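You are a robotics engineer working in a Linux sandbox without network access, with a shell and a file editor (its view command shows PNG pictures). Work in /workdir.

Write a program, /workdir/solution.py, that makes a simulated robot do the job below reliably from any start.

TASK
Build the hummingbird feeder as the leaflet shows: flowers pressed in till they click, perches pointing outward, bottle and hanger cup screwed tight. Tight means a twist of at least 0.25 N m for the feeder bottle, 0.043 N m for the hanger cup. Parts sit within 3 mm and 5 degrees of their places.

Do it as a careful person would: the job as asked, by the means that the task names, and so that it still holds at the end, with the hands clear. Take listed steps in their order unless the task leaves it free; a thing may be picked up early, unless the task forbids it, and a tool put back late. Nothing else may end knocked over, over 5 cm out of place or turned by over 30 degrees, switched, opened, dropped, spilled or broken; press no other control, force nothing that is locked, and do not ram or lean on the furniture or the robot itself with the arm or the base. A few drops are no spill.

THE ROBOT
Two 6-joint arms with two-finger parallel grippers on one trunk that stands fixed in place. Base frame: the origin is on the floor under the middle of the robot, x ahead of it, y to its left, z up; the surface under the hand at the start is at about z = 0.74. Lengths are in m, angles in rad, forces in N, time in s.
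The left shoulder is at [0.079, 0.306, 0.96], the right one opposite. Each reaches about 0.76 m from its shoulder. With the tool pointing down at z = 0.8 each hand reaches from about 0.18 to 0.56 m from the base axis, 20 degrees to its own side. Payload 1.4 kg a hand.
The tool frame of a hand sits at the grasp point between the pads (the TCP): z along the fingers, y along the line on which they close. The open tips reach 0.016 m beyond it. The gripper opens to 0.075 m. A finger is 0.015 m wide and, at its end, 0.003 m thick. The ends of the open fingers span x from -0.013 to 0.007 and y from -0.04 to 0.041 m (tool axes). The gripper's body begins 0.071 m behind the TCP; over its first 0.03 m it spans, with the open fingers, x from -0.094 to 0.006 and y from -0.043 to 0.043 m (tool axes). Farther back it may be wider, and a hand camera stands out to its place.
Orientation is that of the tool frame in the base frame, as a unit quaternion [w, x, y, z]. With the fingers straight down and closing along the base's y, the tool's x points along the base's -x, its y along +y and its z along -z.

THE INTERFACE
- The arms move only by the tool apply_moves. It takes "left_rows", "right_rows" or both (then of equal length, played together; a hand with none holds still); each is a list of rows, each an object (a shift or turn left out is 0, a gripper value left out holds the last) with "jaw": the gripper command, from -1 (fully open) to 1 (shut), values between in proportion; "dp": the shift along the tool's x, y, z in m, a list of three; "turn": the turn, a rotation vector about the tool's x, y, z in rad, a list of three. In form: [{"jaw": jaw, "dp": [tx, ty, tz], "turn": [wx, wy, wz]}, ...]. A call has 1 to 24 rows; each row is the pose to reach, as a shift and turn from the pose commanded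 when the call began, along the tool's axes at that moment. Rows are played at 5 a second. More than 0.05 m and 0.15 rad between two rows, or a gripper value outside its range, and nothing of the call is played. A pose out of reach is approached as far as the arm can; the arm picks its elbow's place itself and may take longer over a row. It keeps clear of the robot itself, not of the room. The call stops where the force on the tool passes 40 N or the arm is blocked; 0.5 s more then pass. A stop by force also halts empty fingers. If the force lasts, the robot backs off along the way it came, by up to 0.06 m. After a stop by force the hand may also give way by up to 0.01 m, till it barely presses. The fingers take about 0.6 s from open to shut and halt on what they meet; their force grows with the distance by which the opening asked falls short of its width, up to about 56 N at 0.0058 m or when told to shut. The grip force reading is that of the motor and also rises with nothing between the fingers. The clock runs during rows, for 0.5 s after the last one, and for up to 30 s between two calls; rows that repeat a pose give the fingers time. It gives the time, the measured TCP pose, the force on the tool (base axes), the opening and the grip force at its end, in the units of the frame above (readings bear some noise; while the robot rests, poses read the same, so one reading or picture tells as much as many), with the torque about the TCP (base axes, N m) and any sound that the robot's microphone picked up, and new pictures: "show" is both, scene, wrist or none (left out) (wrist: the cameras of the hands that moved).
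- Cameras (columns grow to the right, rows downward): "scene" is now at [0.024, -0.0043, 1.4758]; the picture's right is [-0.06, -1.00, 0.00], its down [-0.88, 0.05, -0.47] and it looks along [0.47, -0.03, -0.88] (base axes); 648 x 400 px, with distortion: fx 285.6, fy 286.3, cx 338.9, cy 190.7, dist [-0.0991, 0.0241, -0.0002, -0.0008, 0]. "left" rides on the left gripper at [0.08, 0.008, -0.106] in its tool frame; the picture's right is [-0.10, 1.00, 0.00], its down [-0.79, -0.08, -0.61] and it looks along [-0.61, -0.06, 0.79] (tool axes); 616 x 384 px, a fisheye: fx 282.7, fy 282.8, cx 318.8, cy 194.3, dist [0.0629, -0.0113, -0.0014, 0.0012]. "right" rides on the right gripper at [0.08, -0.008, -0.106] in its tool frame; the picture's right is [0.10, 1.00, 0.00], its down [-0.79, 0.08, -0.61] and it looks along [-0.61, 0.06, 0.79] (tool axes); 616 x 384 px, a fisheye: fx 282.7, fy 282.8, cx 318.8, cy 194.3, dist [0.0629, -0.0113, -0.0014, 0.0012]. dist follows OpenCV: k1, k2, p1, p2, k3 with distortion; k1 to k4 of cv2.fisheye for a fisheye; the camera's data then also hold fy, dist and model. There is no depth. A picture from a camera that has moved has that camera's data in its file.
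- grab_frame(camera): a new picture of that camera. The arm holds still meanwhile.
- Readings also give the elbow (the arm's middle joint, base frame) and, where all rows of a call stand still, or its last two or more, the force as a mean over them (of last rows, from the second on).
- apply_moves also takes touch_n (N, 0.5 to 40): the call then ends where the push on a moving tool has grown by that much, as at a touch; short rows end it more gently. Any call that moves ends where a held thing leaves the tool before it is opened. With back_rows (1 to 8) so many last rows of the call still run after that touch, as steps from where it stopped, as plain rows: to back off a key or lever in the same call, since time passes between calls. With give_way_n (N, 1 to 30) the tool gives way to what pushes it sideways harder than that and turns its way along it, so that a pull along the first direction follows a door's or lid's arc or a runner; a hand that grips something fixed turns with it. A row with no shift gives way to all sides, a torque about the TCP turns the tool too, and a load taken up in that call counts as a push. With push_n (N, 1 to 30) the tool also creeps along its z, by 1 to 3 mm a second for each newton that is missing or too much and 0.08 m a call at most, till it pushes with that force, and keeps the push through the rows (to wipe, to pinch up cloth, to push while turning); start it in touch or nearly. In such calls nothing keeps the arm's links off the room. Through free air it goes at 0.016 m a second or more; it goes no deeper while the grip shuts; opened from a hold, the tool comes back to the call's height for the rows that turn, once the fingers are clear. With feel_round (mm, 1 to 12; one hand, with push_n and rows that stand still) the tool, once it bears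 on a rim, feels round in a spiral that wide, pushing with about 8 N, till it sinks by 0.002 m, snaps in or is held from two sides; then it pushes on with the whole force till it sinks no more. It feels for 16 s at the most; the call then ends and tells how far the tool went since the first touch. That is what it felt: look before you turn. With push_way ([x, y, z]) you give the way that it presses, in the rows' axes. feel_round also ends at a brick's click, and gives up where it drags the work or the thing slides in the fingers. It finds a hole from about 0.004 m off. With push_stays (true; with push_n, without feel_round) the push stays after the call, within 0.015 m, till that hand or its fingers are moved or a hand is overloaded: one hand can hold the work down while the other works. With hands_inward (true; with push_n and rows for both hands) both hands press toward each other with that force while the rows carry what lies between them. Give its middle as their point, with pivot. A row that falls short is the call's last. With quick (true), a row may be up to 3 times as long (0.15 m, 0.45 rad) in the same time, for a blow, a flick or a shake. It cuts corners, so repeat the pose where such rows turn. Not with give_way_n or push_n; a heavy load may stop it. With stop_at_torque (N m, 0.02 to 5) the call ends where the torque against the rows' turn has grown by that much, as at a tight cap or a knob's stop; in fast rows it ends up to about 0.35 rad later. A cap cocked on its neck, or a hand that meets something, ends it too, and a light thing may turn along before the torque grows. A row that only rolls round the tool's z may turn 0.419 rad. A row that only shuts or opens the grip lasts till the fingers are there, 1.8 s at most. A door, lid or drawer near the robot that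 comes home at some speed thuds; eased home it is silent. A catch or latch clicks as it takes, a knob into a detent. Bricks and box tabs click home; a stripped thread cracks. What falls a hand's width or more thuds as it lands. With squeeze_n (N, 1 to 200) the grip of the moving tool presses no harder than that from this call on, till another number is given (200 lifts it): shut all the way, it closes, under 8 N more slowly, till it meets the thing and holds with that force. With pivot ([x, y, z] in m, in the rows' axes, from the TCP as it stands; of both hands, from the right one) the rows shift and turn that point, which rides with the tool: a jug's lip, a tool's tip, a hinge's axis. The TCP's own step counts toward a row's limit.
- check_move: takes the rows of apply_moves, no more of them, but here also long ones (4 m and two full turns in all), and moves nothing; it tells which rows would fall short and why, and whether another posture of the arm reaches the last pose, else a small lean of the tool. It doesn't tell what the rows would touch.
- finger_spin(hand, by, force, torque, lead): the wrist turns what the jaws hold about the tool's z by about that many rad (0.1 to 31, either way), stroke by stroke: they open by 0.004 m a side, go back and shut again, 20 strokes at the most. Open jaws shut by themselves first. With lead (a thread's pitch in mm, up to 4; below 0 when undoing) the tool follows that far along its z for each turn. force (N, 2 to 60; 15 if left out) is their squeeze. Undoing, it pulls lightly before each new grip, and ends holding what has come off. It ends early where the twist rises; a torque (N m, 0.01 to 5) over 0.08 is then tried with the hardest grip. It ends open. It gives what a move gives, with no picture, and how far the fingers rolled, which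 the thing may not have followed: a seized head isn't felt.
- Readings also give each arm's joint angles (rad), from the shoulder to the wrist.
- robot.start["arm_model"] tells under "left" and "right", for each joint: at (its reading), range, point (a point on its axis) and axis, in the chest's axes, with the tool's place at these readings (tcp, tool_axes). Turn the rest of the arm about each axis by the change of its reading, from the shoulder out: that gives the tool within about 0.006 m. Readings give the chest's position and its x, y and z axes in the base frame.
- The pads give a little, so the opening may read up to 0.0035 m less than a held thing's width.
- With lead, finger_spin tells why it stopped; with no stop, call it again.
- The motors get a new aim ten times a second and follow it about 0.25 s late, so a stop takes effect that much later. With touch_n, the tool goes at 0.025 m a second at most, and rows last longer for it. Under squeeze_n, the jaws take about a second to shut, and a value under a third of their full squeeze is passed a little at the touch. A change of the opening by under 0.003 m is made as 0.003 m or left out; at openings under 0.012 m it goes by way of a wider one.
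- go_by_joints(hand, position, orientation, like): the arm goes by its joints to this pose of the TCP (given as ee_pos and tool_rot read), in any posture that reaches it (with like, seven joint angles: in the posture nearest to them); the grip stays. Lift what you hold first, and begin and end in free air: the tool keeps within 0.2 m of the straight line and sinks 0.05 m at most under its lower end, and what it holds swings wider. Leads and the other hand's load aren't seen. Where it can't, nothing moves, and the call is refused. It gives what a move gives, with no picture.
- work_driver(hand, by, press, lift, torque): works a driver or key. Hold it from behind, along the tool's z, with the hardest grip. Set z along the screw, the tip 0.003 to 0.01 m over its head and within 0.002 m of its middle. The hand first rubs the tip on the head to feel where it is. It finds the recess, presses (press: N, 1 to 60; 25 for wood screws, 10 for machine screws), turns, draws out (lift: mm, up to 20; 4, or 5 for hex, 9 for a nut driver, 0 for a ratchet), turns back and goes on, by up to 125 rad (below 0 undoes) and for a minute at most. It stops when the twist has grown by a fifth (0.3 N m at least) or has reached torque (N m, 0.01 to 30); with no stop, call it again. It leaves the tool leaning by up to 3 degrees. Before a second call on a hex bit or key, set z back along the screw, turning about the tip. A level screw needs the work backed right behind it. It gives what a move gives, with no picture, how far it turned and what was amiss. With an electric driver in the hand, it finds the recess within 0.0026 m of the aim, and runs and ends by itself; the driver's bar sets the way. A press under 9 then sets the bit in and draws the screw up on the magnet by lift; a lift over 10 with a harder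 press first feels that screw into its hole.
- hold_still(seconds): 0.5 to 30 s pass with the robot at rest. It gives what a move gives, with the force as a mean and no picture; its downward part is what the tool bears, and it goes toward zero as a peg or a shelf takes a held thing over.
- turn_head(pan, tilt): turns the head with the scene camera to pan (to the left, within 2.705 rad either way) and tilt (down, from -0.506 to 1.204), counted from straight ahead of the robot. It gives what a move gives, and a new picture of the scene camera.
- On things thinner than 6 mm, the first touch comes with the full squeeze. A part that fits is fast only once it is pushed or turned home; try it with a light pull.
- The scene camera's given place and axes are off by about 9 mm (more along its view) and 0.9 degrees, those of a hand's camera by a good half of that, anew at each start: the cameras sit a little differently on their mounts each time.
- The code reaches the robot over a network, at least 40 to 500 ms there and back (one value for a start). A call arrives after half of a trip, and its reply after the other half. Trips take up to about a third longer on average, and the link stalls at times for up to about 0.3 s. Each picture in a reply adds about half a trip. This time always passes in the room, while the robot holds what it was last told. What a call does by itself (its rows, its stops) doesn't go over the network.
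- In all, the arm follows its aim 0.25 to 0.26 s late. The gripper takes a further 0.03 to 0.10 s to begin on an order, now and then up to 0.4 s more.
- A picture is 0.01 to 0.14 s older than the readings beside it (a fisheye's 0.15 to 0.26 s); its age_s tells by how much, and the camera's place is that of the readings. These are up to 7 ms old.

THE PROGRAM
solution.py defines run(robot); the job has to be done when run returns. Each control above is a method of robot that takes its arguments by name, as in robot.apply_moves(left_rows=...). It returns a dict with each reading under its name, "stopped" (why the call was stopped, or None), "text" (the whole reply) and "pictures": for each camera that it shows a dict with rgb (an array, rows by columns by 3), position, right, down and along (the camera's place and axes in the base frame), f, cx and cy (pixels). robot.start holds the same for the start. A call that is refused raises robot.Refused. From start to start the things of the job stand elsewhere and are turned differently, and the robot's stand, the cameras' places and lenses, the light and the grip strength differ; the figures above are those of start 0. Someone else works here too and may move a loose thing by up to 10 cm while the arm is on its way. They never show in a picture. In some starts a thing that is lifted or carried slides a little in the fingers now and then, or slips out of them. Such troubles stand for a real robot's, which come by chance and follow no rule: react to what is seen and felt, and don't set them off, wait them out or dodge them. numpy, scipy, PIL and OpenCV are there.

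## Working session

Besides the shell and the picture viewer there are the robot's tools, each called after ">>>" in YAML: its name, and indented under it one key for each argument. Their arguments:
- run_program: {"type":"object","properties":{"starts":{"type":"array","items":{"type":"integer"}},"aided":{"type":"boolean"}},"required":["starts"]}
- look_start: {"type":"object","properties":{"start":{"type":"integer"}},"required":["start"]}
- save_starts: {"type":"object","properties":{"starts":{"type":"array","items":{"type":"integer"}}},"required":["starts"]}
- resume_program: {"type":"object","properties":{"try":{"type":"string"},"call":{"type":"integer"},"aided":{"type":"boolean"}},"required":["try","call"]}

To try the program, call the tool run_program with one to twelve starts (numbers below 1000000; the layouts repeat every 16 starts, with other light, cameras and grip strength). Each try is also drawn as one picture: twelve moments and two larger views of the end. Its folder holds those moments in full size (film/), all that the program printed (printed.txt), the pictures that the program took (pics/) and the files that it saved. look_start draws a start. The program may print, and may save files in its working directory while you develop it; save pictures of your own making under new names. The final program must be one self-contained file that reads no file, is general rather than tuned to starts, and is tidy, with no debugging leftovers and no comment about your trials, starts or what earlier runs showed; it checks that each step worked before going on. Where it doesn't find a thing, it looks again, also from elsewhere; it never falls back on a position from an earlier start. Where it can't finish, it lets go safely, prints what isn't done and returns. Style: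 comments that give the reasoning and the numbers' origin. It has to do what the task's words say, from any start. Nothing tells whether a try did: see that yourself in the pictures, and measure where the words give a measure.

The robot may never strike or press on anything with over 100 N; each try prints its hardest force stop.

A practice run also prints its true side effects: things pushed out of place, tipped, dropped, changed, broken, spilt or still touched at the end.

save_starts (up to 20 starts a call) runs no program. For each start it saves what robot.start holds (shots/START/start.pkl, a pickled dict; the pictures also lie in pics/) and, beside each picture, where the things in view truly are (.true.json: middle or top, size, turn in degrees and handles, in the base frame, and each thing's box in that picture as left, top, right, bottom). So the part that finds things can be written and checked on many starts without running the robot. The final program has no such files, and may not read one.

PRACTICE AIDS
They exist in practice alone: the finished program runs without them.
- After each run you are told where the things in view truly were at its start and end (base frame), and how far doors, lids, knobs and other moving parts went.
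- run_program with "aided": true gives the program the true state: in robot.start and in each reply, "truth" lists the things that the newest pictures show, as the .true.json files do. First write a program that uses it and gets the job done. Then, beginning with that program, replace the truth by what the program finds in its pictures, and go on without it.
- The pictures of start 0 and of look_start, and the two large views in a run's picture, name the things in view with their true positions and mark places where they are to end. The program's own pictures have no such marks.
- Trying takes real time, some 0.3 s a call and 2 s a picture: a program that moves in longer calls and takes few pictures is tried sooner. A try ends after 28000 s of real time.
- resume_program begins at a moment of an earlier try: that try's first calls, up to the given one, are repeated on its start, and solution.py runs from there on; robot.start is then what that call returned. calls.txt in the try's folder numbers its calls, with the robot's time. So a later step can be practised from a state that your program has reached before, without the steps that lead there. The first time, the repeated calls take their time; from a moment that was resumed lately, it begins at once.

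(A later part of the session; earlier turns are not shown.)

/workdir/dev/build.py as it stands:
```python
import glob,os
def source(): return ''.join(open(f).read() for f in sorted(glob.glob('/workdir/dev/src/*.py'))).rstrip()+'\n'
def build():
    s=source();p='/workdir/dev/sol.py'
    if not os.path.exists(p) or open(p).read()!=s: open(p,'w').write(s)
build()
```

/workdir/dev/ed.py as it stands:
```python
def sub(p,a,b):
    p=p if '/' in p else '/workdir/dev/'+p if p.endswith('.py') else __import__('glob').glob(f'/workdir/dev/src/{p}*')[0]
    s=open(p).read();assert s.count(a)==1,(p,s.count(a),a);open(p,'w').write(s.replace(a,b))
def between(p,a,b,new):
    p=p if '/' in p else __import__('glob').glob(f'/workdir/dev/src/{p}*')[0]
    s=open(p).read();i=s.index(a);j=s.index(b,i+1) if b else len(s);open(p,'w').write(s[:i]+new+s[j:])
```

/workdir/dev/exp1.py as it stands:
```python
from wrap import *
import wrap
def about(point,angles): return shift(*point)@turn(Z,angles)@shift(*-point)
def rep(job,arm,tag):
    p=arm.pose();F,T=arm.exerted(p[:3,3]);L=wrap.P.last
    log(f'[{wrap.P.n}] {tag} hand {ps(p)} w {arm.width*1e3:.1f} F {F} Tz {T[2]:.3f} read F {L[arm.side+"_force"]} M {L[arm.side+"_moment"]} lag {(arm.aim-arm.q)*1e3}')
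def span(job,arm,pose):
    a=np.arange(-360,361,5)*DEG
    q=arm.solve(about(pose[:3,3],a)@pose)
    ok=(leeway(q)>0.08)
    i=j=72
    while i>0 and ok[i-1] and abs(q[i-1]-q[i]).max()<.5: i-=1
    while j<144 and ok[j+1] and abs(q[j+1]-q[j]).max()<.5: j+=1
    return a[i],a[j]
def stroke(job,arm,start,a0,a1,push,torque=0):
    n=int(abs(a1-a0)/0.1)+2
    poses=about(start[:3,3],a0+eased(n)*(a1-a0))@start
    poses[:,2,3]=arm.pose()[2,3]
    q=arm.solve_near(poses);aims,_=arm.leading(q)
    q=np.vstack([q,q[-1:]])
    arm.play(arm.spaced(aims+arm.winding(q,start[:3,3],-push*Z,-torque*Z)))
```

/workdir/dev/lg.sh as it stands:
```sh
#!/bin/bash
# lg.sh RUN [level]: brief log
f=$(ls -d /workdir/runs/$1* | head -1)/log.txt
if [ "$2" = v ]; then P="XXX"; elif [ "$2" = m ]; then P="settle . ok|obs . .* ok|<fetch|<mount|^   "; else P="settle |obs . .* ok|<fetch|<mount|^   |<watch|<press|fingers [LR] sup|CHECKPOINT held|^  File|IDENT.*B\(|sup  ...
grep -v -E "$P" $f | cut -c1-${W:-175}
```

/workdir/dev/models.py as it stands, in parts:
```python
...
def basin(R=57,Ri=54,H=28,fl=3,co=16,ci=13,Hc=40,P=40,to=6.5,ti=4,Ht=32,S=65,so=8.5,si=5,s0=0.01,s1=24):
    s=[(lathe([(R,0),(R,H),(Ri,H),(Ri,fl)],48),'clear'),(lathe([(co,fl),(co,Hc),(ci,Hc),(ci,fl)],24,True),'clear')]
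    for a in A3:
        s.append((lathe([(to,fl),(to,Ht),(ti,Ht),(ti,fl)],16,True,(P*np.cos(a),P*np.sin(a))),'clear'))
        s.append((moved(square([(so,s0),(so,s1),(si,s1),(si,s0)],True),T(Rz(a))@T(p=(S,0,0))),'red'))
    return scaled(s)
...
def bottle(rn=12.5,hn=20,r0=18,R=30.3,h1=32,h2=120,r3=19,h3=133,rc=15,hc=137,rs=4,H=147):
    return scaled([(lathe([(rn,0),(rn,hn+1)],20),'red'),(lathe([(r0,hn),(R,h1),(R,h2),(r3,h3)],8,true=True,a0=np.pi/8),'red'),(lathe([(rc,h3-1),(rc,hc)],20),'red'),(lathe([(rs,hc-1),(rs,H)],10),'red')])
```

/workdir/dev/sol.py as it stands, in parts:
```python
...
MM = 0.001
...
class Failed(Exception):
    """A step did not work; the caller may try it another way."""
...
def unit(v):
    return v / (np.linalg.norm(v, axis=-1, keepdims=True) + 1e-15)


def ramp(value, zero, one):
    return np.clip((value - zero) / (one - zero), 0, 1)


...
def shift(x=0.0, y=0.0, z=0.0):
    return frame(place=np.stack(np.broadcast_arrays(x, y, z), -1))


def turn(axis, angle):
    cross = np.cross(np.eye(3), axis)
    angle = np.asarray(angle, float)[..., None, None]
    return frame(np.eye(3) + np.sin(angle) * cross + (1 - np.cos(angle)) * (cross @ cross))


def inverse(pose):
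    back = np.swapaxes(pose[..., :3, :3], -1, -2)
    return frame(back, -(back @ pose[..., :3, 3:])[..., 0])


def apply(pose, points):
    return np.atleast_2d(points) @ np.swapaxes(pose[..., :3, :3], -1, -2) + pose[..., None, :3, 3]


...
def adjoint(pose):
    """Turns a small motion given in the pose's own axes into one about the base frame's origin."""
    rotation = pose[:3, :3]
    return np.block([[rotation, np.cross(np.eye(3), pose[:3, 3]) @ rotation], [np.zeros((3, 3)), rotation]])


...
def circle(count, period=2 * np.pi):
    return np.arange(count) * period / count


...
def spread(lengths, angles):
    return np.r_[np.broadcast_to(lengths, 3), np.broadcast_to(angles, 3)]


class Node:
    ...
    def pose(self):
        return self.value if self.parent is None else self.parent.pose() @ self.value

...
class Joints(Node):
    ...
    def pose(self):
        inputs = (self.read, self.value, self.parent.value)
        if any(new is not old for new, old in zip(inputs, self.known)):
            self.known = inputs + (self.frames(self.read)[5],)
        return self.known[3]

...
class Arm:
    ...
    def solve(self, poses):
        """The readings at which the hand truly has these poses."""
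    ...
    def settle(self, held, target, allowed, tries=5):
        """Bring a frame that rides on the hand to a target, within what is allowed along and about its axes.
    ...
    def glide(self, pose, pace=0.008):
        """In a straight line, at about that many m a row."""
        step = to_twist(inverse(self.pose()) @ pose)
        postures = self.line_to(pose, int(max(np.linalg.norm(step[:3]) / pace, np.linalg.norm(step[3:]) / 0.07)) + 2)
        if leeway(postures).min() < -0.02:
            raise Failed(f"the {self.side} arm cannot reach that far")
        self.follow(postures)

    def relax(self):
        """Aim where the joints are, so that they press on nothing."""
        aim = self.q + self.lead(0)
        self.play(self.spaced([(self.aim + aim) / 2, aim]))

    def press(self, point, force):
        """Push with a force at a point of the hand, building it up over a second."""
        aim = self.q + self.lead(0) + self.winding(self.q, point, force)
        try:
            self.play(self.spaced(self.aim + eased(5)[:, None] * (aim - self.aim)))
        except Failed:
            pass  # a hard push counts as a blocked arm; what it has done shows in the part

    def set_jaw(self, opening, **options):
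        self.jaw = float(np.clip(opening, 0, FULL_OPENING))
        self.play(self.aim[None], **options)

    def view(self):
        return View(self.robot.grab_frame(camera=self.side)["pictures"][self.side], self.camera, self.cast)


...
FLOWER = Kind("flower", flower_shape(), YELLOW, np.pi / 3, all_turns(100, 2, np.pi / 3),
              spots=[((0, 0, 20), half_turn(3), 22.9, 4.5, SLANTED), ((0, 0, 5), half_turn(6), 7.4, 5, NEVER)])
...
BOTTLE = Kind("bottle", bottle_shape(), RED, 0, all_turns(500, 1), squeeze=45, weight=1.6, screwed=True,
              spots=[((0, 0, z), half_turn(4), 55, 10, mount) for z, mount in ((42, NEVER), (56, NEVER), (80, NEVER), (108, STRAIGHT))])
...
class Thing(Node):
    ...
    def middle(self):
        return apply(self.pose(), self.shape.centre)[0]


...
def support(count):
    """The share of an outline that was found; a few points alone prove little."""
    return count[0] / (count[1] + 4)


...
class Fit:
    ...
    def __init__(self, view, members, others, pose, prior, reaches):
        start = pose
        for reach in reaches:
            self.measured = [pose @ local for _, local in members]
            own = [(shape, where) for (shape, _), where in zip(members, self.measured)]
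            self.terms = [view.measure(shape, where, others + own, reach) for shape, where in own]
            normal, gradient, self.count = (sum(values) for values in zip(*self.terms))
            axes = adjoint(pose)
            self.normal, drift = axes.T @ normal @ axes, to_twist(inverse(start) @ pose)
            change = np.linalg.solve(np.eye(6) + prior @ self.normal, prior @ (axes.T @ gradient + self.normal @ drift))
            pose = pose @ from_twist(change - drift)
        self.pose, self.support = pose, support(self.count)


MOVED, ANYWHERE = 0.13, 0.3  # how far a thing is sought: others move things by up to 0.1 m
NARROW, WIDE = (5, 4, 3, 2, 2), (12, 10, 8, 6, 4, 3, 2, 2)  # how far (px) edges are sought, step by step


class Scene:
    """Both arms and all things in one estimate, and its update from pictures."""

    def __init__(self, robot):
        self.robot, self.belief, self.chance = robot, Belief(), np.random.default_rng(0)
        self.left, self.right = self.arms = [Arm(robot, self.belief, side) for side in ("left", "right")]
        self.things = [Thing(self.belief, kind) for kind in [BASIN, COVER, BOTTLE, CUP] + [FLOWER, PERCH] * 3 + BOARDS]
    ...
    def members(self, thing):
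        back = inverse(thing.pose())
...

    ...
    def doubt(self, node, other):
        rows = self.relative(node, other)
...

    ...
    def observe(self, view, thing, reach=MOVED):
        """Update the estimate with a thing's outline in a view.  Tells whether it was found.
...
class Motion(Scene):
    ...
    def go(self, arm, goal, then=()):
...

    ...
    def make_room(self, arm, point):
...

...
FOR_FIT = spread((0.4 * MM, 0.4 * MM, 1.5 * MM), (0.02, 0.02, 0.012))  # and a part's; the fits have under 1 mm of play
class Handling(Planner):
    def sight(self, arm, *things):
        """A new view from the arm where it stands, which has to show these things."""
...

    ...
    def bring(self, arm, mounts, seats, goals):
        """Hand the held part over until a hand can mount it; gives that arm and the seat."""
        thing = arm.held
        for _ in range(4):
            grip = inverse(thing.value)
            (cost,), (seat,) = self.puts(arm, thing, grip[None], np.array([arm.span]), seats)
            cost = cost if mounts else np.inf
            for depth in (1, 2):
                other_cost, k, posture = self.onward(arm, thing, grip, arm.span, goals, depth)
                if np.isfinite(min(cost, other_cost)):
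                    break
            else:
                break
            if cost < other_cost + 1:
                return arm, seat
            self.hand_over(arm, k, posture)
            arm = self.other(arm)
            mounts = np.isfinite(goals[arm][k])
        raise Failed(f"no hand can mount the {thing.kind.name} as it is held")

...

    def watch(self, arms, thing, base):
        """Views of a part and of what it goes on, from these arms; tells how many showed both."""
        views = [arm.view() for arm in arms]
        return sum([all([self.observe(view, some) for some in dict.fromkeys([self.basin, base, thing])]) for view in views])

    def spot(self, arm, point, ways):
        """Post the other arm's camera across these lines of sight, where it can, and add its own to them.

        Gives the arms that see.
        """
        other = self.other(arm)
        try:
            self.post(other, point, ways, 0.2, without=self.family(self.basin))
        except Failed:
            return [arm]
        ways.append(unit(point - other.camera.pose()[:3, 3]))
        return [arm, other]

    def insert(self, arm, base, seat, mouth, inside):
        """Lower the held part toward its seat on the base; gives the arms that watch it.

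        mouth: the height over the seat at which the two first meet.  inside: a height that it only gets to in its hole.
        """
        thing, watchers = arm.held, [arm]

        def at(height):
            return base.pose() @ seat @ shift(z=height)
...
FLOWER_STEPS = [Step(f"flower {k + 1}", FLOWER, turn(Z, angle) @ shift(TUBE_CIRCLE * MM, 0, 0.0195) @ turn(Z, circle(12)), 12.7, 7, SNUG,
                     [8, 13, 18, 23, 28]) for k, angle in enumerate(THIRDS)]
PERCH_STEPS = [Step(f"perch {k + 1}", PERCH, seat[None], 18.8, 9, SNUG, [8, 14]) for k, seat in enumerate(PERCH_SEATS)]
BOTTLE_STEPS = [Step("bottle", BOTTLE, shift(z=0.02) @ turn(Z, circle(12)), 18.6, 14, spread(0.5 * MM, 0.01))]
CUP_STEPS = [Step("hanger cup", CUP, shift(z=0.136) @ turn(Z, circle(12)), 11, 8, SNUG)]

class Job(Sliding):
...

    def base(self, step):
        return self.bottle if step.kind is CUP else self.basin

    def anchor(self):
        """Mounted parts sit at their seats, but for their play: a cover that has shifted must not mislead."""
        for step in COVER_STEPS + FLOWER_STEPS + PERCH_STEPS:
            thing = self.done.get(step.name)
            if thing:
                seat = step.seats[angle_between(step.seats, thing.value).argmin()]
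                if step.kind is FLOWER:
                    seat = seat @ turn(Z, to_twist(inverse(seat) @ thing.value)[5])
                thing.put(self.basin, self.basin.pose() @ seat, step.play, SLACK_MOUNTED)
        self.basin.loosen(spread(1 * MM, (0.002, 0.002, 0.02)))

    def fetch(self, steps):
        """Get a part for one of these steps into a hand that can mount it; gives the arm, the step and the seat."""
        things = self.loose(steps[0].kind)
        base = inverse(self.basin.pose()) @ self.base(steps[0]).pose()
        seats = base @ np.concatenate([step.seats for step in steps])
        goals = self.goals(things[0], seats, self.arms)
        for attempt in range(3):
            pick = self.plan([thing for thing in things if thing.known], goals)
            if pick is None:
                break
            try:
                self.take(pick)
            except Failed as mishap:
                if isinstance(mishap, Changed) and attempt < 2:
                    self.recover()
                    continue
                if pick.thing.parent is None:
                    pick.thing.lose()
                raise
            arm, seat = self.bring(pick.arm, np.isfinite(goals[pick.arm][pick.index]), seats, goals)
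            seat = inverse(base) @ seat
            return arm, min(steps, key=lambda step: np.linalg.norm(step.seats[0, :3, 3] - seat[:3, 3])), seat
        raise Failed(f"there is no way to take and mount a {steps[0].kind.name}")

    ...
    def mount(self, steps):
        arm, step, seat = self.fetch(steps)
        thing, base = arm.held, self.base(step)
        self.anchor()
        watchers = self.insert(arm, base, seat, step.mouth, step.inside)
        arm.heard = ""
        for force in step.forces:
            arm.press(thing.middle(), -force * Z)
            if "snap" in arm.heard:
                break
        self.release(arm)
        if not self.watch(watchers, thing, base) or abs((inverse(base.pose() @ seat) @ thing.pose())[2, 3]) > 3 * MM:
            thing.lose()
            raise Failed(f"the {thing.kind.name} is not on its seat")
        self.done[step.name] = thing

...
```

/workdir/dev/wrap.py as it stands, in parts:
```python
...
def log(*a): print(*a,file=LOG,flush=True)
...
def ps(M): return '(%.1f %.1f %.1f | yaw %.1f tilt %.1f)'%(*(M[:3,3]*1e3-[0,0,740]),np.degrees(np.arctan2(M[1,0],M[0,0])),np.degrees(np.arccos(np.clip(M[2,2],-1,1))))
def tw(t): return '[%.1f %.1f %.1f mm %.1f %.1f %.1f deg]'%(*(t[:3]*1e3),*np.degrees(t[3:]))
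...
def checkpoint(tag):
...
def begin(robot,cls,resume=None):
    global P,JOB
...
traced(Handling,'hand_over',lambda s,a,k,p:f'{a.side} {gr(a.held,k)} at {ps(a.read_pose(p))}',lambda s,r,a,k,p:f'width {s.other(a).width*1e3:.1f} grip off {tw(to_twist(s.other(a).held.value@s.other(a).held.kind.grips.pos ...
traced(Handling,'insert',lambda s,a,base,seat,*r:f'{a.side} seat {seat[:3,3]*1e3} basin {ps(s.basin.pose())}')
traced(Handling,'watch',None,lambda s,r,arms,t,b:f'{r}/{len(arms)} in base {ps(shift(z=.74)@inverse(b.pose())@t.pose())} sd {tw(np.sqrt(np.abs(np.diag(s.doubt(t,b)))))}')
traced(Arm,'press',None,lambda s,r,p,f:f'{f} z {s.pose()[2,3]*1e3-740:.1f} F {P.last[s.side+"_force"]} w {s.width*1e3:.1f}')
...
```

```bash
cd /workdir/dev; python3 - <<'E'
from ed import *
sub('60','''        self.pose, self.support = pose, support(self.count)
''','''        self.pose, self.support = pose, support(self.count)
        if members[0][0].glossy.any():
            self.distrust(apply(inverse(pose), view.pose[:3, 3])[0], members[0][0])

    def distrust(self, eye, shape):
        """Reflections shift a glossy outline as a whole, by a millimetre or so; seen end on, it tells no tilt."""
        tilt = 0.01 + 0.1 * ramp(abs(unit(eye - shape.centre)[2]), 0.75, 0.87)
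        near = adjoint(self.pose @ shift(z=np.clip(eye[2], 0.02, 0.13) if tilt > 0.02 else shape.centre[2]))
        normal, gradient, count = self.terms[0]
        blend = np.linalg.inv(np.eye(6) + normal @ near @ np.diag(spread(0.6 * MM, tilt) ** 2) @ near.T)
        self.terms[0] = blend @ normal, blend @ gradient, count
        self.normal = adjoint(self.pose).T @ blend @ normal @ adjoint(self.pose)
''')
E
cat > /workdir/solution.py <<'E'
import sys; sys.path.insert(0,'/workdir/dev')
from exp1 import *
def run(robot):
    job=begin(robot,Job,'/workdir/runs/024_start11/ck/828.pkl')
    try:
        arm=job.left;thing=job.bottle;base=job.basin
        job.anchor()
        rel=inverse(base.pose())@shift(*(base.pose()[:3,3]+[0,0,.0225]))@turn(Z,(-139+41-41)*DEG)@DOWN@shift(z=-.1128)@thing.value
        seat=shift(z=.0225)@turn(Z,np.arctan2(rel[1,0],rel[0,0]));mouth=.0161
        at=lambda h:base.pose()@seat@shift(z=h)
        job.make_room(arm,base.middle())
        job.go(arm,arm.solve((at(mouth+.03)@inverse(thing.value))[None])[0])
        job.sight(arm,base)
        ways=[unit(at(mouth)[:3,3]-arm.camera.pose()[:3,3])]
        for _ in range(3):
            watchers=job.spot(arm,at(mouth+.03)[:3,3],ways);job.watch(watchers,thing,base)
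        arm.glide(at(mouth+.007)@inverse(thing.value),.005);job.watch(watchers,thing,base)
        checkpoint('hover')
        for dx in (7,5.5,4,3,2,1,0):
            off=shift(dx*MM,0,0)
            for h in (6,3,1,-1,-3,-5):
                arm.settle(thing.value,off@at(mouth+h*MM),FOR_FIT,3)
                p=inverse(shift(*base.pose()[:3,3]))@thing.pose();log('dx',dx,'h',h,p[:3,3]*1e3,arm.force)
                if arm.force[2]>1.5: break
            arm.press(thing.pose()[:3,3],-4*Z)
            p=inverse(shift(*base.pose()[:3,3]))@thing.pose();log('pressed',p[:3,3]*1e3,arm.force)
            job.observe(watchers[-1].view(),base);log('basin',ps(base.pose()))
            if p[2,3]<.0355: break
            arm.glide(shift(z=.008)@arm.pose(),.005)
        arm.relax();job.watch(watchers,thing,base)
        checkpoint('in')
    except Exception:
        log(traceback.format_exc()); print('EXC')
E
```

```text
(no output)
```

>>> resume_program:
  try: "024_start11"
  call: 828

```text
start 11: the program ran to its end; ended at 1704 s after 86 calls; force stops 0; side effects: hb bottle is still touched; picture: runs/030_start11/film.png
truly, at the start (base frame, m): feeder basin middle [0.425, 0.039, 0.76], turned -79.0 degrees; feeder cover middle [0.338, 0.229, 0.749], turned 70.0 degrees; feeder perch middle [0.464, -0.422, 0.747], turned -174.0 degrees; feeder perch middle [0.42, -0.168, 0.765], turned 72.0 degrees; feeder perch middle [0.231, -0.102, 0.747], turned 139.0 degrees; feeder flower middle [0.365, 0.338, 0.752], turned 27.0 degrees; feeder flower middle [0.307, 0.109, 0.752], turned 20.0 degrees; feeder flower middle [0.276, 0.053, 0.752], turned 66.0 degrees; feeder bottle middle [0.252, -0.2, 0.768], turned -107.0 degrees; hanger cup middle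 [0.296, -0.292, 0.763], turned -121.0 degrees; bottle rack middle [0.33, -0.16, 0.755], turned -90.0 degrees; perch board middle [0.454, -0.233, 0.755], turned -89.0 degrees; water filter leaflet middle [0.631, -0.19, 0.873], turned 90.0 degrees; flower board middle [0.46, 0.29, 0.752], turned -90.0 degrees; feeder leaflet middle [0.638, 0.257, 0.873], turned -90.0 degrees
truly, at the end (base frame, m): feeder basin middle [0.387, 0.036, 0.761], turned -78.0 degrees; feeder cover middle [0.396, 0.038, 0.775], turned 42.0 degrees; feeder perch middle [0.449, -0.023, 0.761], turned -48.0 degrees; feeder perch middle [0.421, 0.114, 0.762], turned 71.0 degrees; feeder perch middle [0.316, 0.021, 0.762], turned -169.0 degrees; feeder flower middle [0.408, 0.076, 0.772], turned 162.0 degrees; feeder flower middle [0.356, 0.03, 0.773], turned 42.0 degrees; feeder flower middle [0.422, 0.008, 0.772], turned -107.0 degrees; feeder bottle middle [0.396, 0.037, 0.848], turned 129.0 degrees; hanger cup middle [0.296, -0.292, 0.763], turned -121.0 degrees; bottle rack middle [0.33, -0.16, 0.755], turned -90.0 degrees; perch board middle [0.454, -0.233, 0.755], turned -89.0 degrees; water filter leaflet middle [0.631, -0.19, 0.873], turned 90.0 degrees; flower board middle [0.46, 0.29, 0.752], turned -90.0 degrees; feeder leaflet middle [0.638, 0.257, 0.873], turned -90.0 degrees; filter base middle [0.815, 0.03, 0.765], turned 90.0 degrees
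```

```bash
cd /workdir/tmp/m; W=180 /workdir/dev/lg.sh 030 v | grep -v -E "settle |<press|obs . basin" 
```

```text
[840] obs L bottle ok sup 0.64 0.64 n 152 rel [0.0 0.0 -0.0 mm -0.0 -0.0 0.0 deg] own 0.0 0.1s
[840] obs R bottle ok sup 0.63 0.72 n 86 rel [0.7 1.6 -0.1 mm 0.4 -0.1 -0.0 deg] own 1.6 0.1s
[840] <watch 2/2 in base (-1.4 -3.6 67.6 | yaw 179.9 tilt 0.7) sd [1.0 1.0 0.4 mm 0.5 0.5 0.1 deg]
[844] obs L bottle ok sup 0.61 0.63 n 155 rel [-0.0 -0.0 0.0 mm -0.0 0.0 0.0 deg] own 0.0 0.2s
[844] obs R bottle ok sup 0.64 0.69 n 85 rel [0.2 0.1 0.0 mm 0.0 -0.1 -0.0 deg] own 0.2 0.1s
[844] <watch 2/2 in base (-2.0 -3.6 67.3 | yaw 179.9 tilt 0.7) sd [0.9 0.8 0.3 mm 0.4 0.4 0.1 deg]
[848] obs L bottle ok sup 0.63 0.65 n 155 rel [-0.0 -0.0 0.0 mm 0.0 0.0 0.0 deg] own 0.0 0.1s
[848] obs R bottle ok sup 0.66 n 84 rel [0.1 0.0 0.0 mm -0.1 -0.0 -0.0 deg] own 0.1 0.1s
[848] <watch 2/2 in base (-2.2 -3.5 67.1 | yaw 179.9 tilt 0.6) sd [0.8 0.7 0.3 mm 0.4 0.4 0.1 deg]
[851] obs L bottle ok sup 0.65 n 152 rel [-0.0 0.0 0.0 mm 0.0 0.0 0.0 deg] own 0.0 0.1s
[851] obs R bottle ok sup 0.64 0.76 n 74 rel [0.5 -0.4 0.0 mm -0.2 -0.1 -0.0 deg] own 0.6 0.1s
[851] <watch 2/2 in base (2.1 1.7 45.9 | yaw -179.8 tilt 0.5) sd [0.7 0.6 0.3 mm 0.4 0.4 0.1 deg]
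[851] CHECKPOINT hover t=1612 cpu=15
dx 7 h 6 [ 6.651  0.121 43.842] [-0.1 -0.1 -1.7]
dx 7 h 3 [ 8.148  0.017 42.915] [-0.8  0.  -2.3]
dx 7 h 1 [ 8.303 -1.139 41.902] [0.1 0.2 2.4]
pressed [ 8.236 -1.988 41.979] [ 0.  -1.1  1.9]
basin (377.5 35.6 1.0 | yaw -48.9 tilt 0.1)
dx 5.5 h 6 [ 6.271 -0.322 45.749] [-0.6 -0.5 -1.8]
dx 5.5 h 3 [ 5.374  0.066 41.605] [-0.5 -0.3 -0.8]
dx 5.5 h 1 [ 5.003  0.875 38.93 ] [ 0.2  0.5 -0.2]
dx 5.5 h -1 [ 5.276  0.389 39.329] [-0.2  0.3 -1.7]
dx 5.5 h -3 [ 5.165  0.637 38.43 ] [-1.2  0.7  3.5]
pressed [ 4.357  0.067 38.636] [-0.3 -0.5  2.7]
basin (377.2 35.9 0.7 | yaw -48.8 tilt 0.2)
dx 4 h 6 [ 4.988 -0.674 45.758] [ 0.7 -0.3 -1.1]
dx 4 h 3 [ 4.16  -0.273 42.701] [ 0.1 -1.  -1.1]
dx 4 h 1 [ 4.28   0.115 40.061] [ 1.1 -1.1 -2.1]
dx 4 h -1 [ 3.948  0.069 39.03 ] [-1.2  0.8 -0.2]
dx 4 h -3 [ 4.193  0.006 38.749] [-1.   0.8  2.6]
pressed [ 3.484 -0.443 38.777] [ 0.2 -0.2  3.6]
basin (376.1 35.4 0.2 | yaw -48.8 tilt 0.2)
dx 3 h 6 [ 3.869 -0.288 44.622] [ 0.6  0.  -1.4]
dx 3 h 3 [ 3.434  0.21  40.351] [ 1.3 -1.5 -2. ]
dx 3 h 1 [ 3.434  0.21  40.351] [ 1.3 -1.5 -2. ]
dx 3 h -1 [ 1.886  1.65  37.707] [-0.7  0.8 -0.8]
dx 3 h -3 [ 1.485  2.254 36.644] [-1.4  0.2 -0.7]
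dx 3 h -5 [ 2.172  1.395 34.239] [-1.8  2.3 -0.5]
pressed [ 1.364  1.22  33.701] [-2.2  1.   0.1]
basin (377.2 33.8 0.4 | yaw -48.7 tilt 0.4)
[914] obs L bottle ok sup 0.62 0.63 n 149 rel [-0.0 0.0 0.0 mm 0.0 -0.0 0.0 deg] own 0.0 0.1s
[914] obs R bottle ok sup 0.65 n 65 rel [0.0 0.0 -0.0 mm -0.1 0.0 -0.0 deg] own 0.1 0.1s
[914] <watch 2/2 in base (-2.7 -0.1 33.2 | yaw -179.8 tilt 1.0) sd [0.7 0.6 0.3 mm 0.3 0.4 0.1 deg]
[914] CHECKPOINT in t=1702 cpu=20
```

```bash
cd /workdir/dev; python3 - <<'E'
from ed import *
between('85','    def watch(self','    def spot(self','''    def watch(self, arms, thing):
        """Views of a part and the basin from these arms; tells how many showed both."""
        views = [arm.view() for arm in arms]
        return sum([all([self.observe(view, self.basin), self.observe(view, thing)]) for view in views])

''')
between('85','    def insert(self',None,'''    def insert(self, arm, seat, mouth, inside):
        """Lower the held part toward its seat on the basin; gives the arms that watch it.

        mouth: the height over the seat at which the two first meet.  inside: a height that it only gets to in its hole.
        """
        thing, watchers, aside = arm.held, [arm], np.eye(4)

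        def at(height):
            return self.basin.pose() @ seat @ aside @ shift(z=height)

        def height_now():
            return (inverse(at(0)) @ thing.pose())[2, 3]

        self.make_room(arm, self.basin.middle())
        above, pressed = arm.solve(at(np.array([mouth + 0.018, -0.015])) @ inverse(thing.value))
        self.go(arm, above, [pressed])
        self.sight(arm, self.basin)
        ways = [unit(at(mouth)[:3, 3] - arm.camera.pose()[:3, 3])]
        for attempt in range(6):
            # The bottle and the cup hide their ends from their own hand's camera; else it is enough, as a rule.
            for _ in range(2 * thing.kind.screwed if attempt == 0 else attempt < 4):
                watchers = self.spot(arm, at(mouth + 0.01)[:3, 3], ways)
                self.watch(watchers, thing)
            if attempt > 1:  # the pictures must be off, so try round the place that they show
                aside = shift(*(2.2 if thing.kind is BOTTLE else 1.0) * MM * np.array([np.cos(2.4 * attempt), np.sin(2.4 * attempt)]))
            arm.glide(at(mouth + 0.005) @ inverse(thing.value), 0.005)
            if not self.watch(watchers, thing):
                continue
            arm.settle(thing.value, at(mouth + 0.003), FOR_FIT)
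            self.watch(watchers, thing)
            for height in np.arange(mouth + 0.001, 0, -0.002):
                if height_now() > height - 0.0005:
                    arm.settle(thing.value, at(height), FOR_FIT, 3)
                if height_now() > height + 0.0035:
                    break
            self.watch(watchers, thing)
            if height_now() < inside:
                return watchers
            arm.glide(shift(z=mouth + 0.01 - height_now()) @ arm.pose(), 0.005)
        raise Failed(f"the {thing.kind.name} does not go into its seat")


''')
sub('90','''shift(z=0.02) @ turn(Z, circle(12)), 18.6, 14, spread(0.5 * MM, 0.01))]''','''shift(z=0.0228) @ turn(Z, circle(12)), 15.8, 13.3, spread(0.3 * MM, 0.005))]''')
sub('90','shift(z=0.136)','shift(z=0.1588)')
between('90','    def base(self','    def anchor','')
sub('90','COVER_STEPS + FLOWER_STEPS + PERCH_STEPS:','COVER_STEPS + FLOWER_STEPS + PERCH_STEPS + BOTTLE_STEPS:')
sub('90','if step.kind is FLOWER:','if step.kind in (FLOWER, BOTTLE):')
sub('90','''        base = inverse(self.basin.pose()) @ self.base(steps[0]).pose()
        seats = base @ np''','''        seats = np''')
sub('90','''            seat = inverse(base) @ seat
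''','')
sub('90','thing, base = arm.held, self.base(step)','thing = arm.held')
sub('90','self.insert(arm, base, seat','self.insert(arm, seat')
sub('90','self.watch(watchers, thing, base) or abs((inverse(base.pose() @ seat)','self.watch(watchers, thing) or abs((inverse(self.basin.pose() @ seat)')
sub('wrap.py',"lambda s,a,base,seat,*r:","lambda s,a,seat,*r:")
sub('wrap.py',"lambda s,r,arms,t,b:f'{r}/{len(arms)} in base {ps(shift(z=.74)@inverse(b.pose())@t.pose())} sd {tw(np.sqrt(np.abs(np.diag(s.doubt(t,b)))))}'","lambda s,r,arms,t:f'{r}/{len(arms)} in base {ps(shift(z=.74)@inverse(s.basin.pose())@t.pose())} sd {tw(np.sqrt(np.abs(np.diag(s.doubt(t,s.basin)))))} F {arms[0].force[2]}'")
E
cat > /workdir/solution.py <<'E'
import sys; sys.path.insert(0,'/workdir/dev')
from exp1 import *
def run(robot):
    job=begin(robot,Job,'/workdir/runs/029_start11/ck/1055.pkl')
    try:
        job.bottle.shape=BOTTLE.shape;job.done['bottle']=job.bottle
        arm,step,seat=job.fetch(CUP_STEPS)
        job.anchor()
        job.insert(arm,seat,step.mouth,step.inside)
        checkpoint('cup in')
    except Exception:
        log(traceback.format_exc()); print('EXC')
E
```

```text
(no output)
```

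>>> resume_program:
  try: "029_start11"
  call: 1055

```text
start 11: the program ran to its end; ended at 2159 s after 78 calls; force stops 0; side effects: hb hanger is still touched; picture: runs/031_start11/film.png
truly, at the start (base frame, m): feeder basin middle [0.425, 0.039, 0.76], turned -79.0 degrees; feeder cover middle [0.338, 0.229, 0.749], turned 70.0 degrees; feeder perch middle [0.464, -0.422, 0.747], turned -174.0 degrees; feeder perch middle [0.42, -0.168, 0.765], turned 72.0 degrees; feeder perch middle [0.231, -0.102, 0.747], turned 139.0 degrees; feeder flower middle [0.365, 0.338, 0.752], turned 27.0 degrees; feeder flower middle [0.307, 0.109, 0.752], turned 20.0 degrees; feeder flower middle [0.276, 0.053, 0.752], turned 66.0 degrees; feeder bottle middle [0.252, -0.2, 0.768], turned -107.0 degrees; hanger cup middle [0.296, -0.292, 0.763], turned -121.0 degrees; bottle rack middle [0.33, -0.16, 0.755], turned -90.0 degrees; perch board middle [0.454, -0.233, 0.755], turned -89.0 degrees; water filter leaflet middle [0.631, -0.19, 0.873], turned 90.0 degrees; flower board middle [0.46, 0.29, 0.752], turned -90.0 degrees; feeder leaflet middle [0.638, 0.257, 0.873], turned -90.0 degrees
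truly, at the end (base frame, m): feeder basin middle [0.39, 0.049, 0.76], turned -168.0 degrees; feeder cover middle [0.391, 0.04, 0.775], turned -49.0 degrees; feeder perch middle [0.331, -0.014, 0.761], turned -138.0 degrees; feeder perch middle [0.469, 0.015, 0.761], turned -18.0 degrees; feeder perch middle [0.375, 0.12, 0.761], turned 102.0 degrees; feeder flower middle [0.43, 0.028, 0.772], turned 72.0 degrees; feeder flower middle [0.383, 0.08, 0.772], turned -48.0 degrees; feeder flower middle [0.362, 0.014, 0.772], turned 163.0 degrees; feeder bottle middle [0.392, 0.041, 0.837], turned -149.0 degrees; hanger cup middle [0.392, 0.04, 0.933], turned 164.0 degrees; bottle rack middle [0.33, -0.16, 0.755], turned -90.0 degrees; flower board middle [0.46, 0.29, 0.752], turned -90.0 degrees; perch board middle [0.454, -0.233, 0.755], turned -89.0 degrees; feeder leaflet middle [0.638, 0.257, 0.873], turned -90.0 degrees; water filter leaflet middle [0.631, -0.19, 0.873], turned 90.0 degrees
```

```bash
cd /workdir/tmp/m; W=180 /workdir/dev/lg.sh 031 v | grep -v -E "settle . ok 0|<press|obs . basin ok" | head -90;  OMP_NUM_THREADS=1 python3 /workdir/dev/ov.py 031 cup
```

```text
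[1055] >grasp right cup (294.4 -268.4 24.5 | yaw -38.5 tilt 89.9) k13 w45 at [-8.8  0.  24. ] z [1. 0. 0.] open 61 tilt 1 c 0.0
[1060] obs R cup ok sup 0.59 0.60 0.64 0.35 0.30 n 163 rel [0.6 1.3 0.6 mm -0.1 -0.3 0.3 deg] own 0.3 0.3s
[1062] settle r ok 1 [-0.7 -1.4 -1.1 mm 0.2 -0.3 -0.0 deg] -> [0.4 0.2 0.5 mm 0.0 -0.2 -0.2 deg]
[1063] obs R cup ok sup 0.58 0.61 0.62 0.26 0.29 n 179 rel [-0.1 0.8 0.0 mm -0.1 -0.2 -0.1 deg] own 0.1 0.3s
[1065] settle r ok 1 [0.0 -1.0 -0.2 mm 0.2 0.3 0.1 deg] -> [-0.7 -0.3 -0.0 mm -0.1 -0.0 0.2 deg]
[1069] obs R cup ok sup 0.65 0.68 n 187 rel [-0.4 -1.5 0.7 mm -1.3 -0.3 -0.3 deg] own 1.7 0.1s
[1069] CHECKPOINT held0 t=2037 cpu=9
[1069] <take width 45.4 grip off [-0.9 -0.3 -0.1 mm -0.2 0.1 -1.2 deg]
[1069] >hand_over right k168 w45 at [-0.  -0.  32.8] z [ 0.  0. -1.] at (342.6 -96.5 157.8 | yaw 112.5 tilt 136.8)
[1073] obs R cup ok sup 0.67 0.71 n 190 rel [-0.1 0.1 0.0 mm 0.1 -0.1 -0.7 deg] own 0.1 0.1s
[1079] obs L cup ok sup 0.71 0.71 n 173 rel [0.3 -1.7 -0.4 mm 0.1 0.0 -0.0 deg] own 0.0 0.1s
[1081] settle l ok 1 [-0.8 1.0 0.2 mm -0.2 -0.1 -0.0 deg] -> [0.5 -0.7 0.0 mm 0.3 0.4 0.0 deg]
[1082] obs L cup ok sup 0.67 0.70 n 182 rel [0.1 -0.8 -0.0 mm 0.1 -0.0 0.0 deg] own 0.0 0.1s
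[1089] obs L cup ok sup 0.57 0.59 0.62 0.59 0.56 0.60 0.61 0.57 0.59 0.60 0.61 0.57 0.52 0.60 n 211 rel [-0.7 0.7 -0.4 mm 1.8 1.1 0.7 deg] own 1.1 0.8s
[1089] <hand_over width 45.2 grip off [-0.1 -0.2 1.0 mm -1.1 -1.7 -0.8 deg]
[1089] CHECKPOINT held hanger cup t=2076 cpu=11
[1089] <fetch None
[1089] >insert left seat [  0.    0.  158.8] basin (374.8 38.7 0.4 | yaw -138.7 tilt 0.2)
[1102] obs L cup ok sup 0.70 0.69 n 211 rel [-0.0 0.0 -0.1 mm -0.0 0.0 0.4 deg] own 0.1 0.2s
[1102] obs R cup ok sup 0.56 0.61 0.57 0.56 0.58 0.58 0.59 0.53 0.60 0.57 0.58 0.58 0.52 0.65 n 71 rel [0.1 0.3 0.0 mm -0.1 -0.1 0.2 deg] own 0.1 0.4s
[1102] <watch 2/2 in base (-3.2 -2.5 183.3 | yaw 120.9 tilt 0.4) sd [0.4 0.4 0.2 mm 0.2 0.3 1.0 deg] F 0.2
[1106] obs L cup ok sup 0.70 0.68 n 214 rel [-0.0 -0.0 -0.0 mm -0.0 0.0 0.1 deg] own 0.0 0.2s
[1106] obs R cup ok sup 0.54 0.52 0.61 0.57 0.35 0.57 0.59 0.61 0.55 0.59 0.57 0.38 0.58 0.68 n 69 rel [3.5 1.3 -1.0 mm -0.5 -1.1 6.0 deg] own 3.9 0.4s
[1106] <watch 2/2 in base (-6.3 -0.3 182.4 | yaw 127.1 tilt 0.9) sd [1.4 0.4 0.5 mm 0.5 0.6 5.2 deg] F 0.2
[1109] obs L cup ok sup 0.43 0.75 0.72 0.72 0.71 0.64 0.74 0.73 0.72 0.24 0.74 0.74 0.71 0.70 n 206 rel [-3.6 -0.4 0.7 mm 1.2 1.1 -3.6 deg] own 3.7 1.6s
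[1109] obs R cup ok sup 0.50 0.56 0.53 0.55 0.42 0.57 0.54 0.54 0.55 0.51 0.56 0.32 0.53 0.56 n 89 rel [0.5 -0.2 0.6 mm -0.1 -0.1 0.2 deg] own 0.2 0.6s
[1109] <watch 2/2 in base (2.1 -2.5 175.4 | yaw 116.6 tilt 1.3) sd [0.4 0.3 0.2 mm 0.2 0.3 1.1 deg] F -1.1
[1114] settle l NO 5 [3.3 0.7 -2.5 mm -0.7 -1.0 3.4 deg] -> [-0.9 1.1 0.2 mm 0.2 -0.6 0.0 deg]
[1116] obs L cup ok sup 0.71 0.73 n 210 rel [-0.0 -0.0 -0.0 mm -0.0 0.1 -0.2 deg] own 0.1 0.2s
[1116] obs R cup ok sup 0.60 0.64 0.63 0.62 0.54 0.57 0.65 0.61 0.59 0.58 0.61 0.32 0.54 0.59 n 75 rel [0.1 0.1 0.2 mm -0.1 -0.1 0.1 deg] own 0.0 0.6s
[1116] <watch 2/2 in base (0.3 0.8 172.3 | yaw 119.9 tilt 0.7) sd [0.3 0.3 0.2 mm 0.2 0.2 0.8 deg] F 0.1
[1119] settle l NO 3 [-0.5 0.6 -1.5 mm 0.2 -0.7 0.1 deg] -> [-0.2 -0.3 1.6 mm -0.1 -0.6 0.1 deg]
[1122] settle l NO 3 [-0.1 -0.4 -2.4 mm -0.1 -0.6 0.1 deg] -> [-0.3 -0.5 -0.4 mm -0.3 -0.6 0.1 deg]
[1125] settle l NO 3 [-0.2 -0.5 -2.4 mm -0.3 -0.6 0.1 deg] -> [0.1 -0.9 0.2 mm -0.4 -0.8 -0.1 deg]
[1128] settle l NO 3 [0.1 -1.0 -1.8 mm -0.4 -0.8 -0.1 deg] -> [-0.4 -1.0 0.1 mm -0.4 -0.7 0.0 deg]
[1131] settle l NO 3 [-0.4 -1.0 -1.9 mm -0.4 -0.7 0.0 deg] -> [-0.3 -0.8 -1.5 mm -0.5 -0.7 0.1 deg]
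[1133] obs L cup ok sup 0.67 0.68 n 209 rel [-0.0 0.0 0.0 mm 0.0 0.0 0.0 deg] own 0.0 0.2s
[1133] obs R cup ok sup 0.52 0.61 0.61 0.56 0.53 0.57 0.58 0.59 0.58 0.56 0.54 0.55 0.53 0.64 n 74 rel [0.1 0.2 0.1 mm 0.0 -0.1 0.1 deg] own 0.1 0.6s
[1133] <watch 2/2 in base (-1.6 -0.3 163.1 | yaw 119.9 tilt 0.7) sd [0.3 0.3 0.2 mm 0.2 0.2 0.7 deg] F 4.1
[1133] CHECKPOINT cup in t=2158 cpu=25
17
```

View /workdir/tmp/a.png

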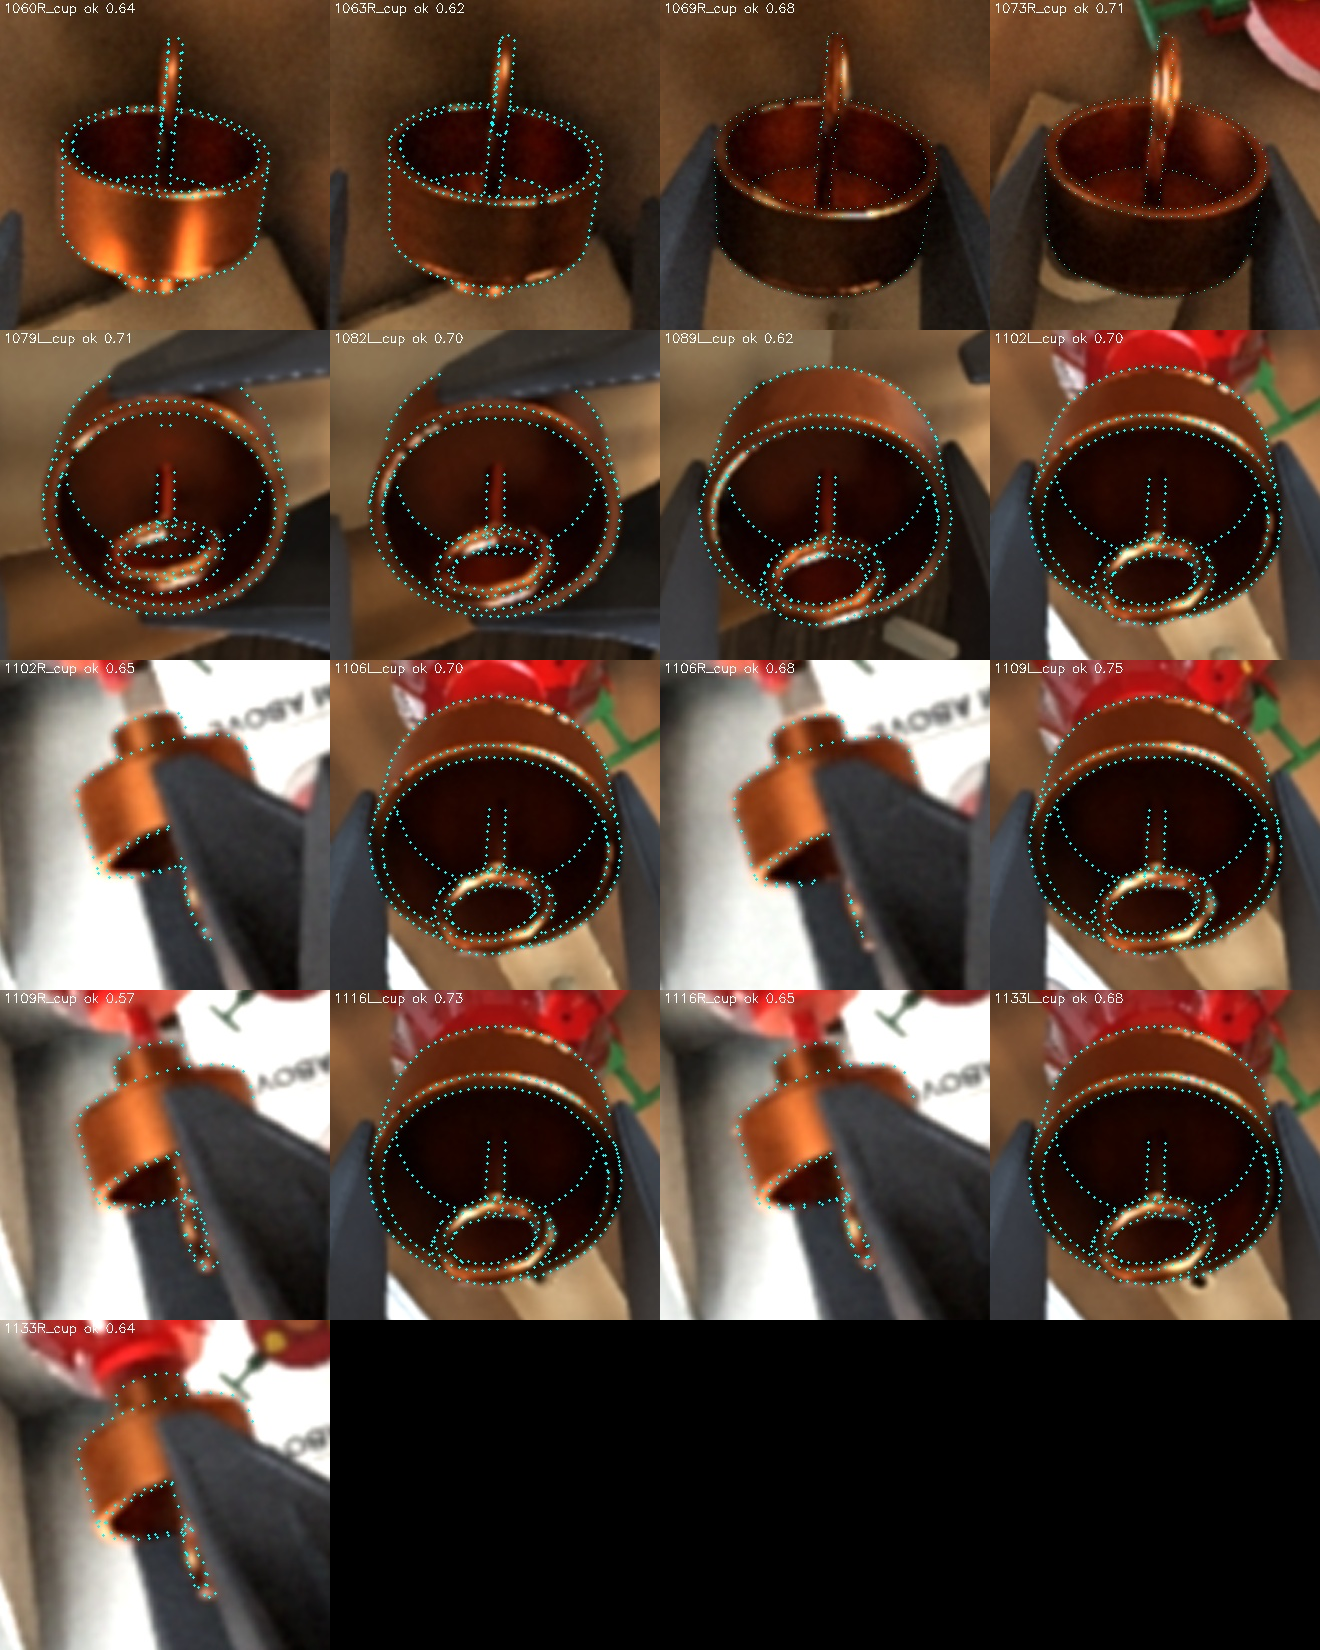

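```bash
cat > /workdir/solution.py <<'E'
import sys; sys.path.insert(0,'/workdir/dev')
from exp1 import *
def run(robot):
    job=begin(robot,Job,'/workdir/runs/031_start11/ck/1133.pkl')
    try:
        arm=job.left;spot=job.right;cup=job.cup
        start=arm.pose();lo,hi=span(job,arm,start);log('span',np.degrees([lo,hi]),arm.q)
        arm.relax();rep(job,arm,'relax')
        a=0;y0=None;total=0
        for k in range(9):
            arm.press(arm.pose()[:3,3],-3.5*Z);rep(job,arm,'press')
            while a-30*DEG>lo:
                stroke(job,arm,start,a,a-30*DEG,3.5);a-=30*DEG;total+=30;rep(job,arm,'a %.0f tot %d'%(np.degrees(a),total))
                if total%60==0 or abs(arm.twist)>.08:
                    job.observe(arm.view(),job.basin);log('basin',ps(job.basin.pose()))
                    p=job.basin.pose();y=np.arctan2(p[1,0],p[0,0]);y0=y if y0 is None else y0
                    if abs((y-y0+np.pi)%(2*np.pi)-np.pi)>20*DEG: checkpoint('turned');return
            arm.relax();arm.set_jaw(0.06);arm.held=None;cup.known=False
            n=int((hi-a)/(30*DEG))*30*DEG
            stroke(job,arm,start,a,a+n,0);a+=n
            tgt=about(start[:3,3],a)@start;tgt[2,3]=arm.pose()[2,3]
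            arm.settle(np.eye(4),tgt,FOR_GRIP)
            arm.relax();arm.set_jaw(0,squeeze_n=15);rep(job,arm,'regrip a %.0f'%np.degrees(a))
            checkpoint('regrip')
    except Exception:
        log(traceback.format_exc()); print('EXC')
E
```

```text
(no output)
```

>>> resume_program:
  try: "031_start11"
  call: 1133

```text
start 11: the program ran to its end; ended at 2346 s after 96 calls; force stops 0; side effects: hb hanger is still touched; picture: runs/032_start11/film.png
truly, at the start (base frame, m): feeder basin middle [0.425, 0.039, 0.76], turned -79.0 degrees; feeder cover middle [0.338, 0.229, 0.749], turned 70.0 degrees; feeder perch middle [0.464, -0.422, 0.747], turned -174.0 degrees; feeder perch middle [0.42, -0.168, 0.765], turned 72.0 degrees; feeder perch middle [0.231, -0.102, 0.747], turned 139.0 degrees; feeder flower middle [0.365, 0.338, 0.752], turned 27.0 degrees; feeder flower middle [0.307, 0.109, 0.752], turned 20.0 degrees; feeder flower middle [0.276, 0.053, 0.752], turned 66.0 degrees; feeder bottle middle [0.252, -0.2, 0.768], turned -107.0 degrees; hanger cup middle [0.296, -0.292, 0.763], turned -121.0 degrees; bottle rack middle [0.33, -0.16, 0.755], turned -90.0 degrees; perch board middle [0.454, -0.233, 0.755], turned -89.0 degrees; water filter leaflet middle [0.631, -0.19, 0.873], turned 90.0 degrees; flower board middle [0.46, 0.29, 0.752], turned -90.0 degrees; feeder leaflet middle [0.638, 0.257, 0.873], turned -90.0 degrees
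truly, at the end (base frame, m): feeder basin middle [0.391, 0.048, 0.76], turned -169.0 degrees; feeder cover middle [0.393, 0.039, 0.775], turned -49.0 degrees; feeder perch middle [0.332, -0.014, 0.761], turned -138.0 degrees; feeder perch middle [0.376, 0.119, 0.761], turned 101.0 degrees; feeder flower middle [0.385, 0.079, 0.772], turned -48.0 degrees; feeder flower middle [0.363, 0.013, 0.772], turned 163.0 degrees; feeder bottle middle [0.393, 0.04, 0.837], turned -149.0 degrees; hanger cup middle [0.393, 0.04, 0.931], turned -12.0 degrees; bottle rack middle [0.33, -0.16, 0.755], turned -90.0 degrees; flower board middle [0.46, 0.29, 0.752], turned -90.0 degrees; perch board middle [0.454, -0.233, 0.755], turned -89.0 degrees; feeder leaflet middle [0.638, 0.257, 0.873], turned -90.0 degrees; water filter leaflet middle [0.631, -0.19, 0.873], turned 90.0 degrees
```

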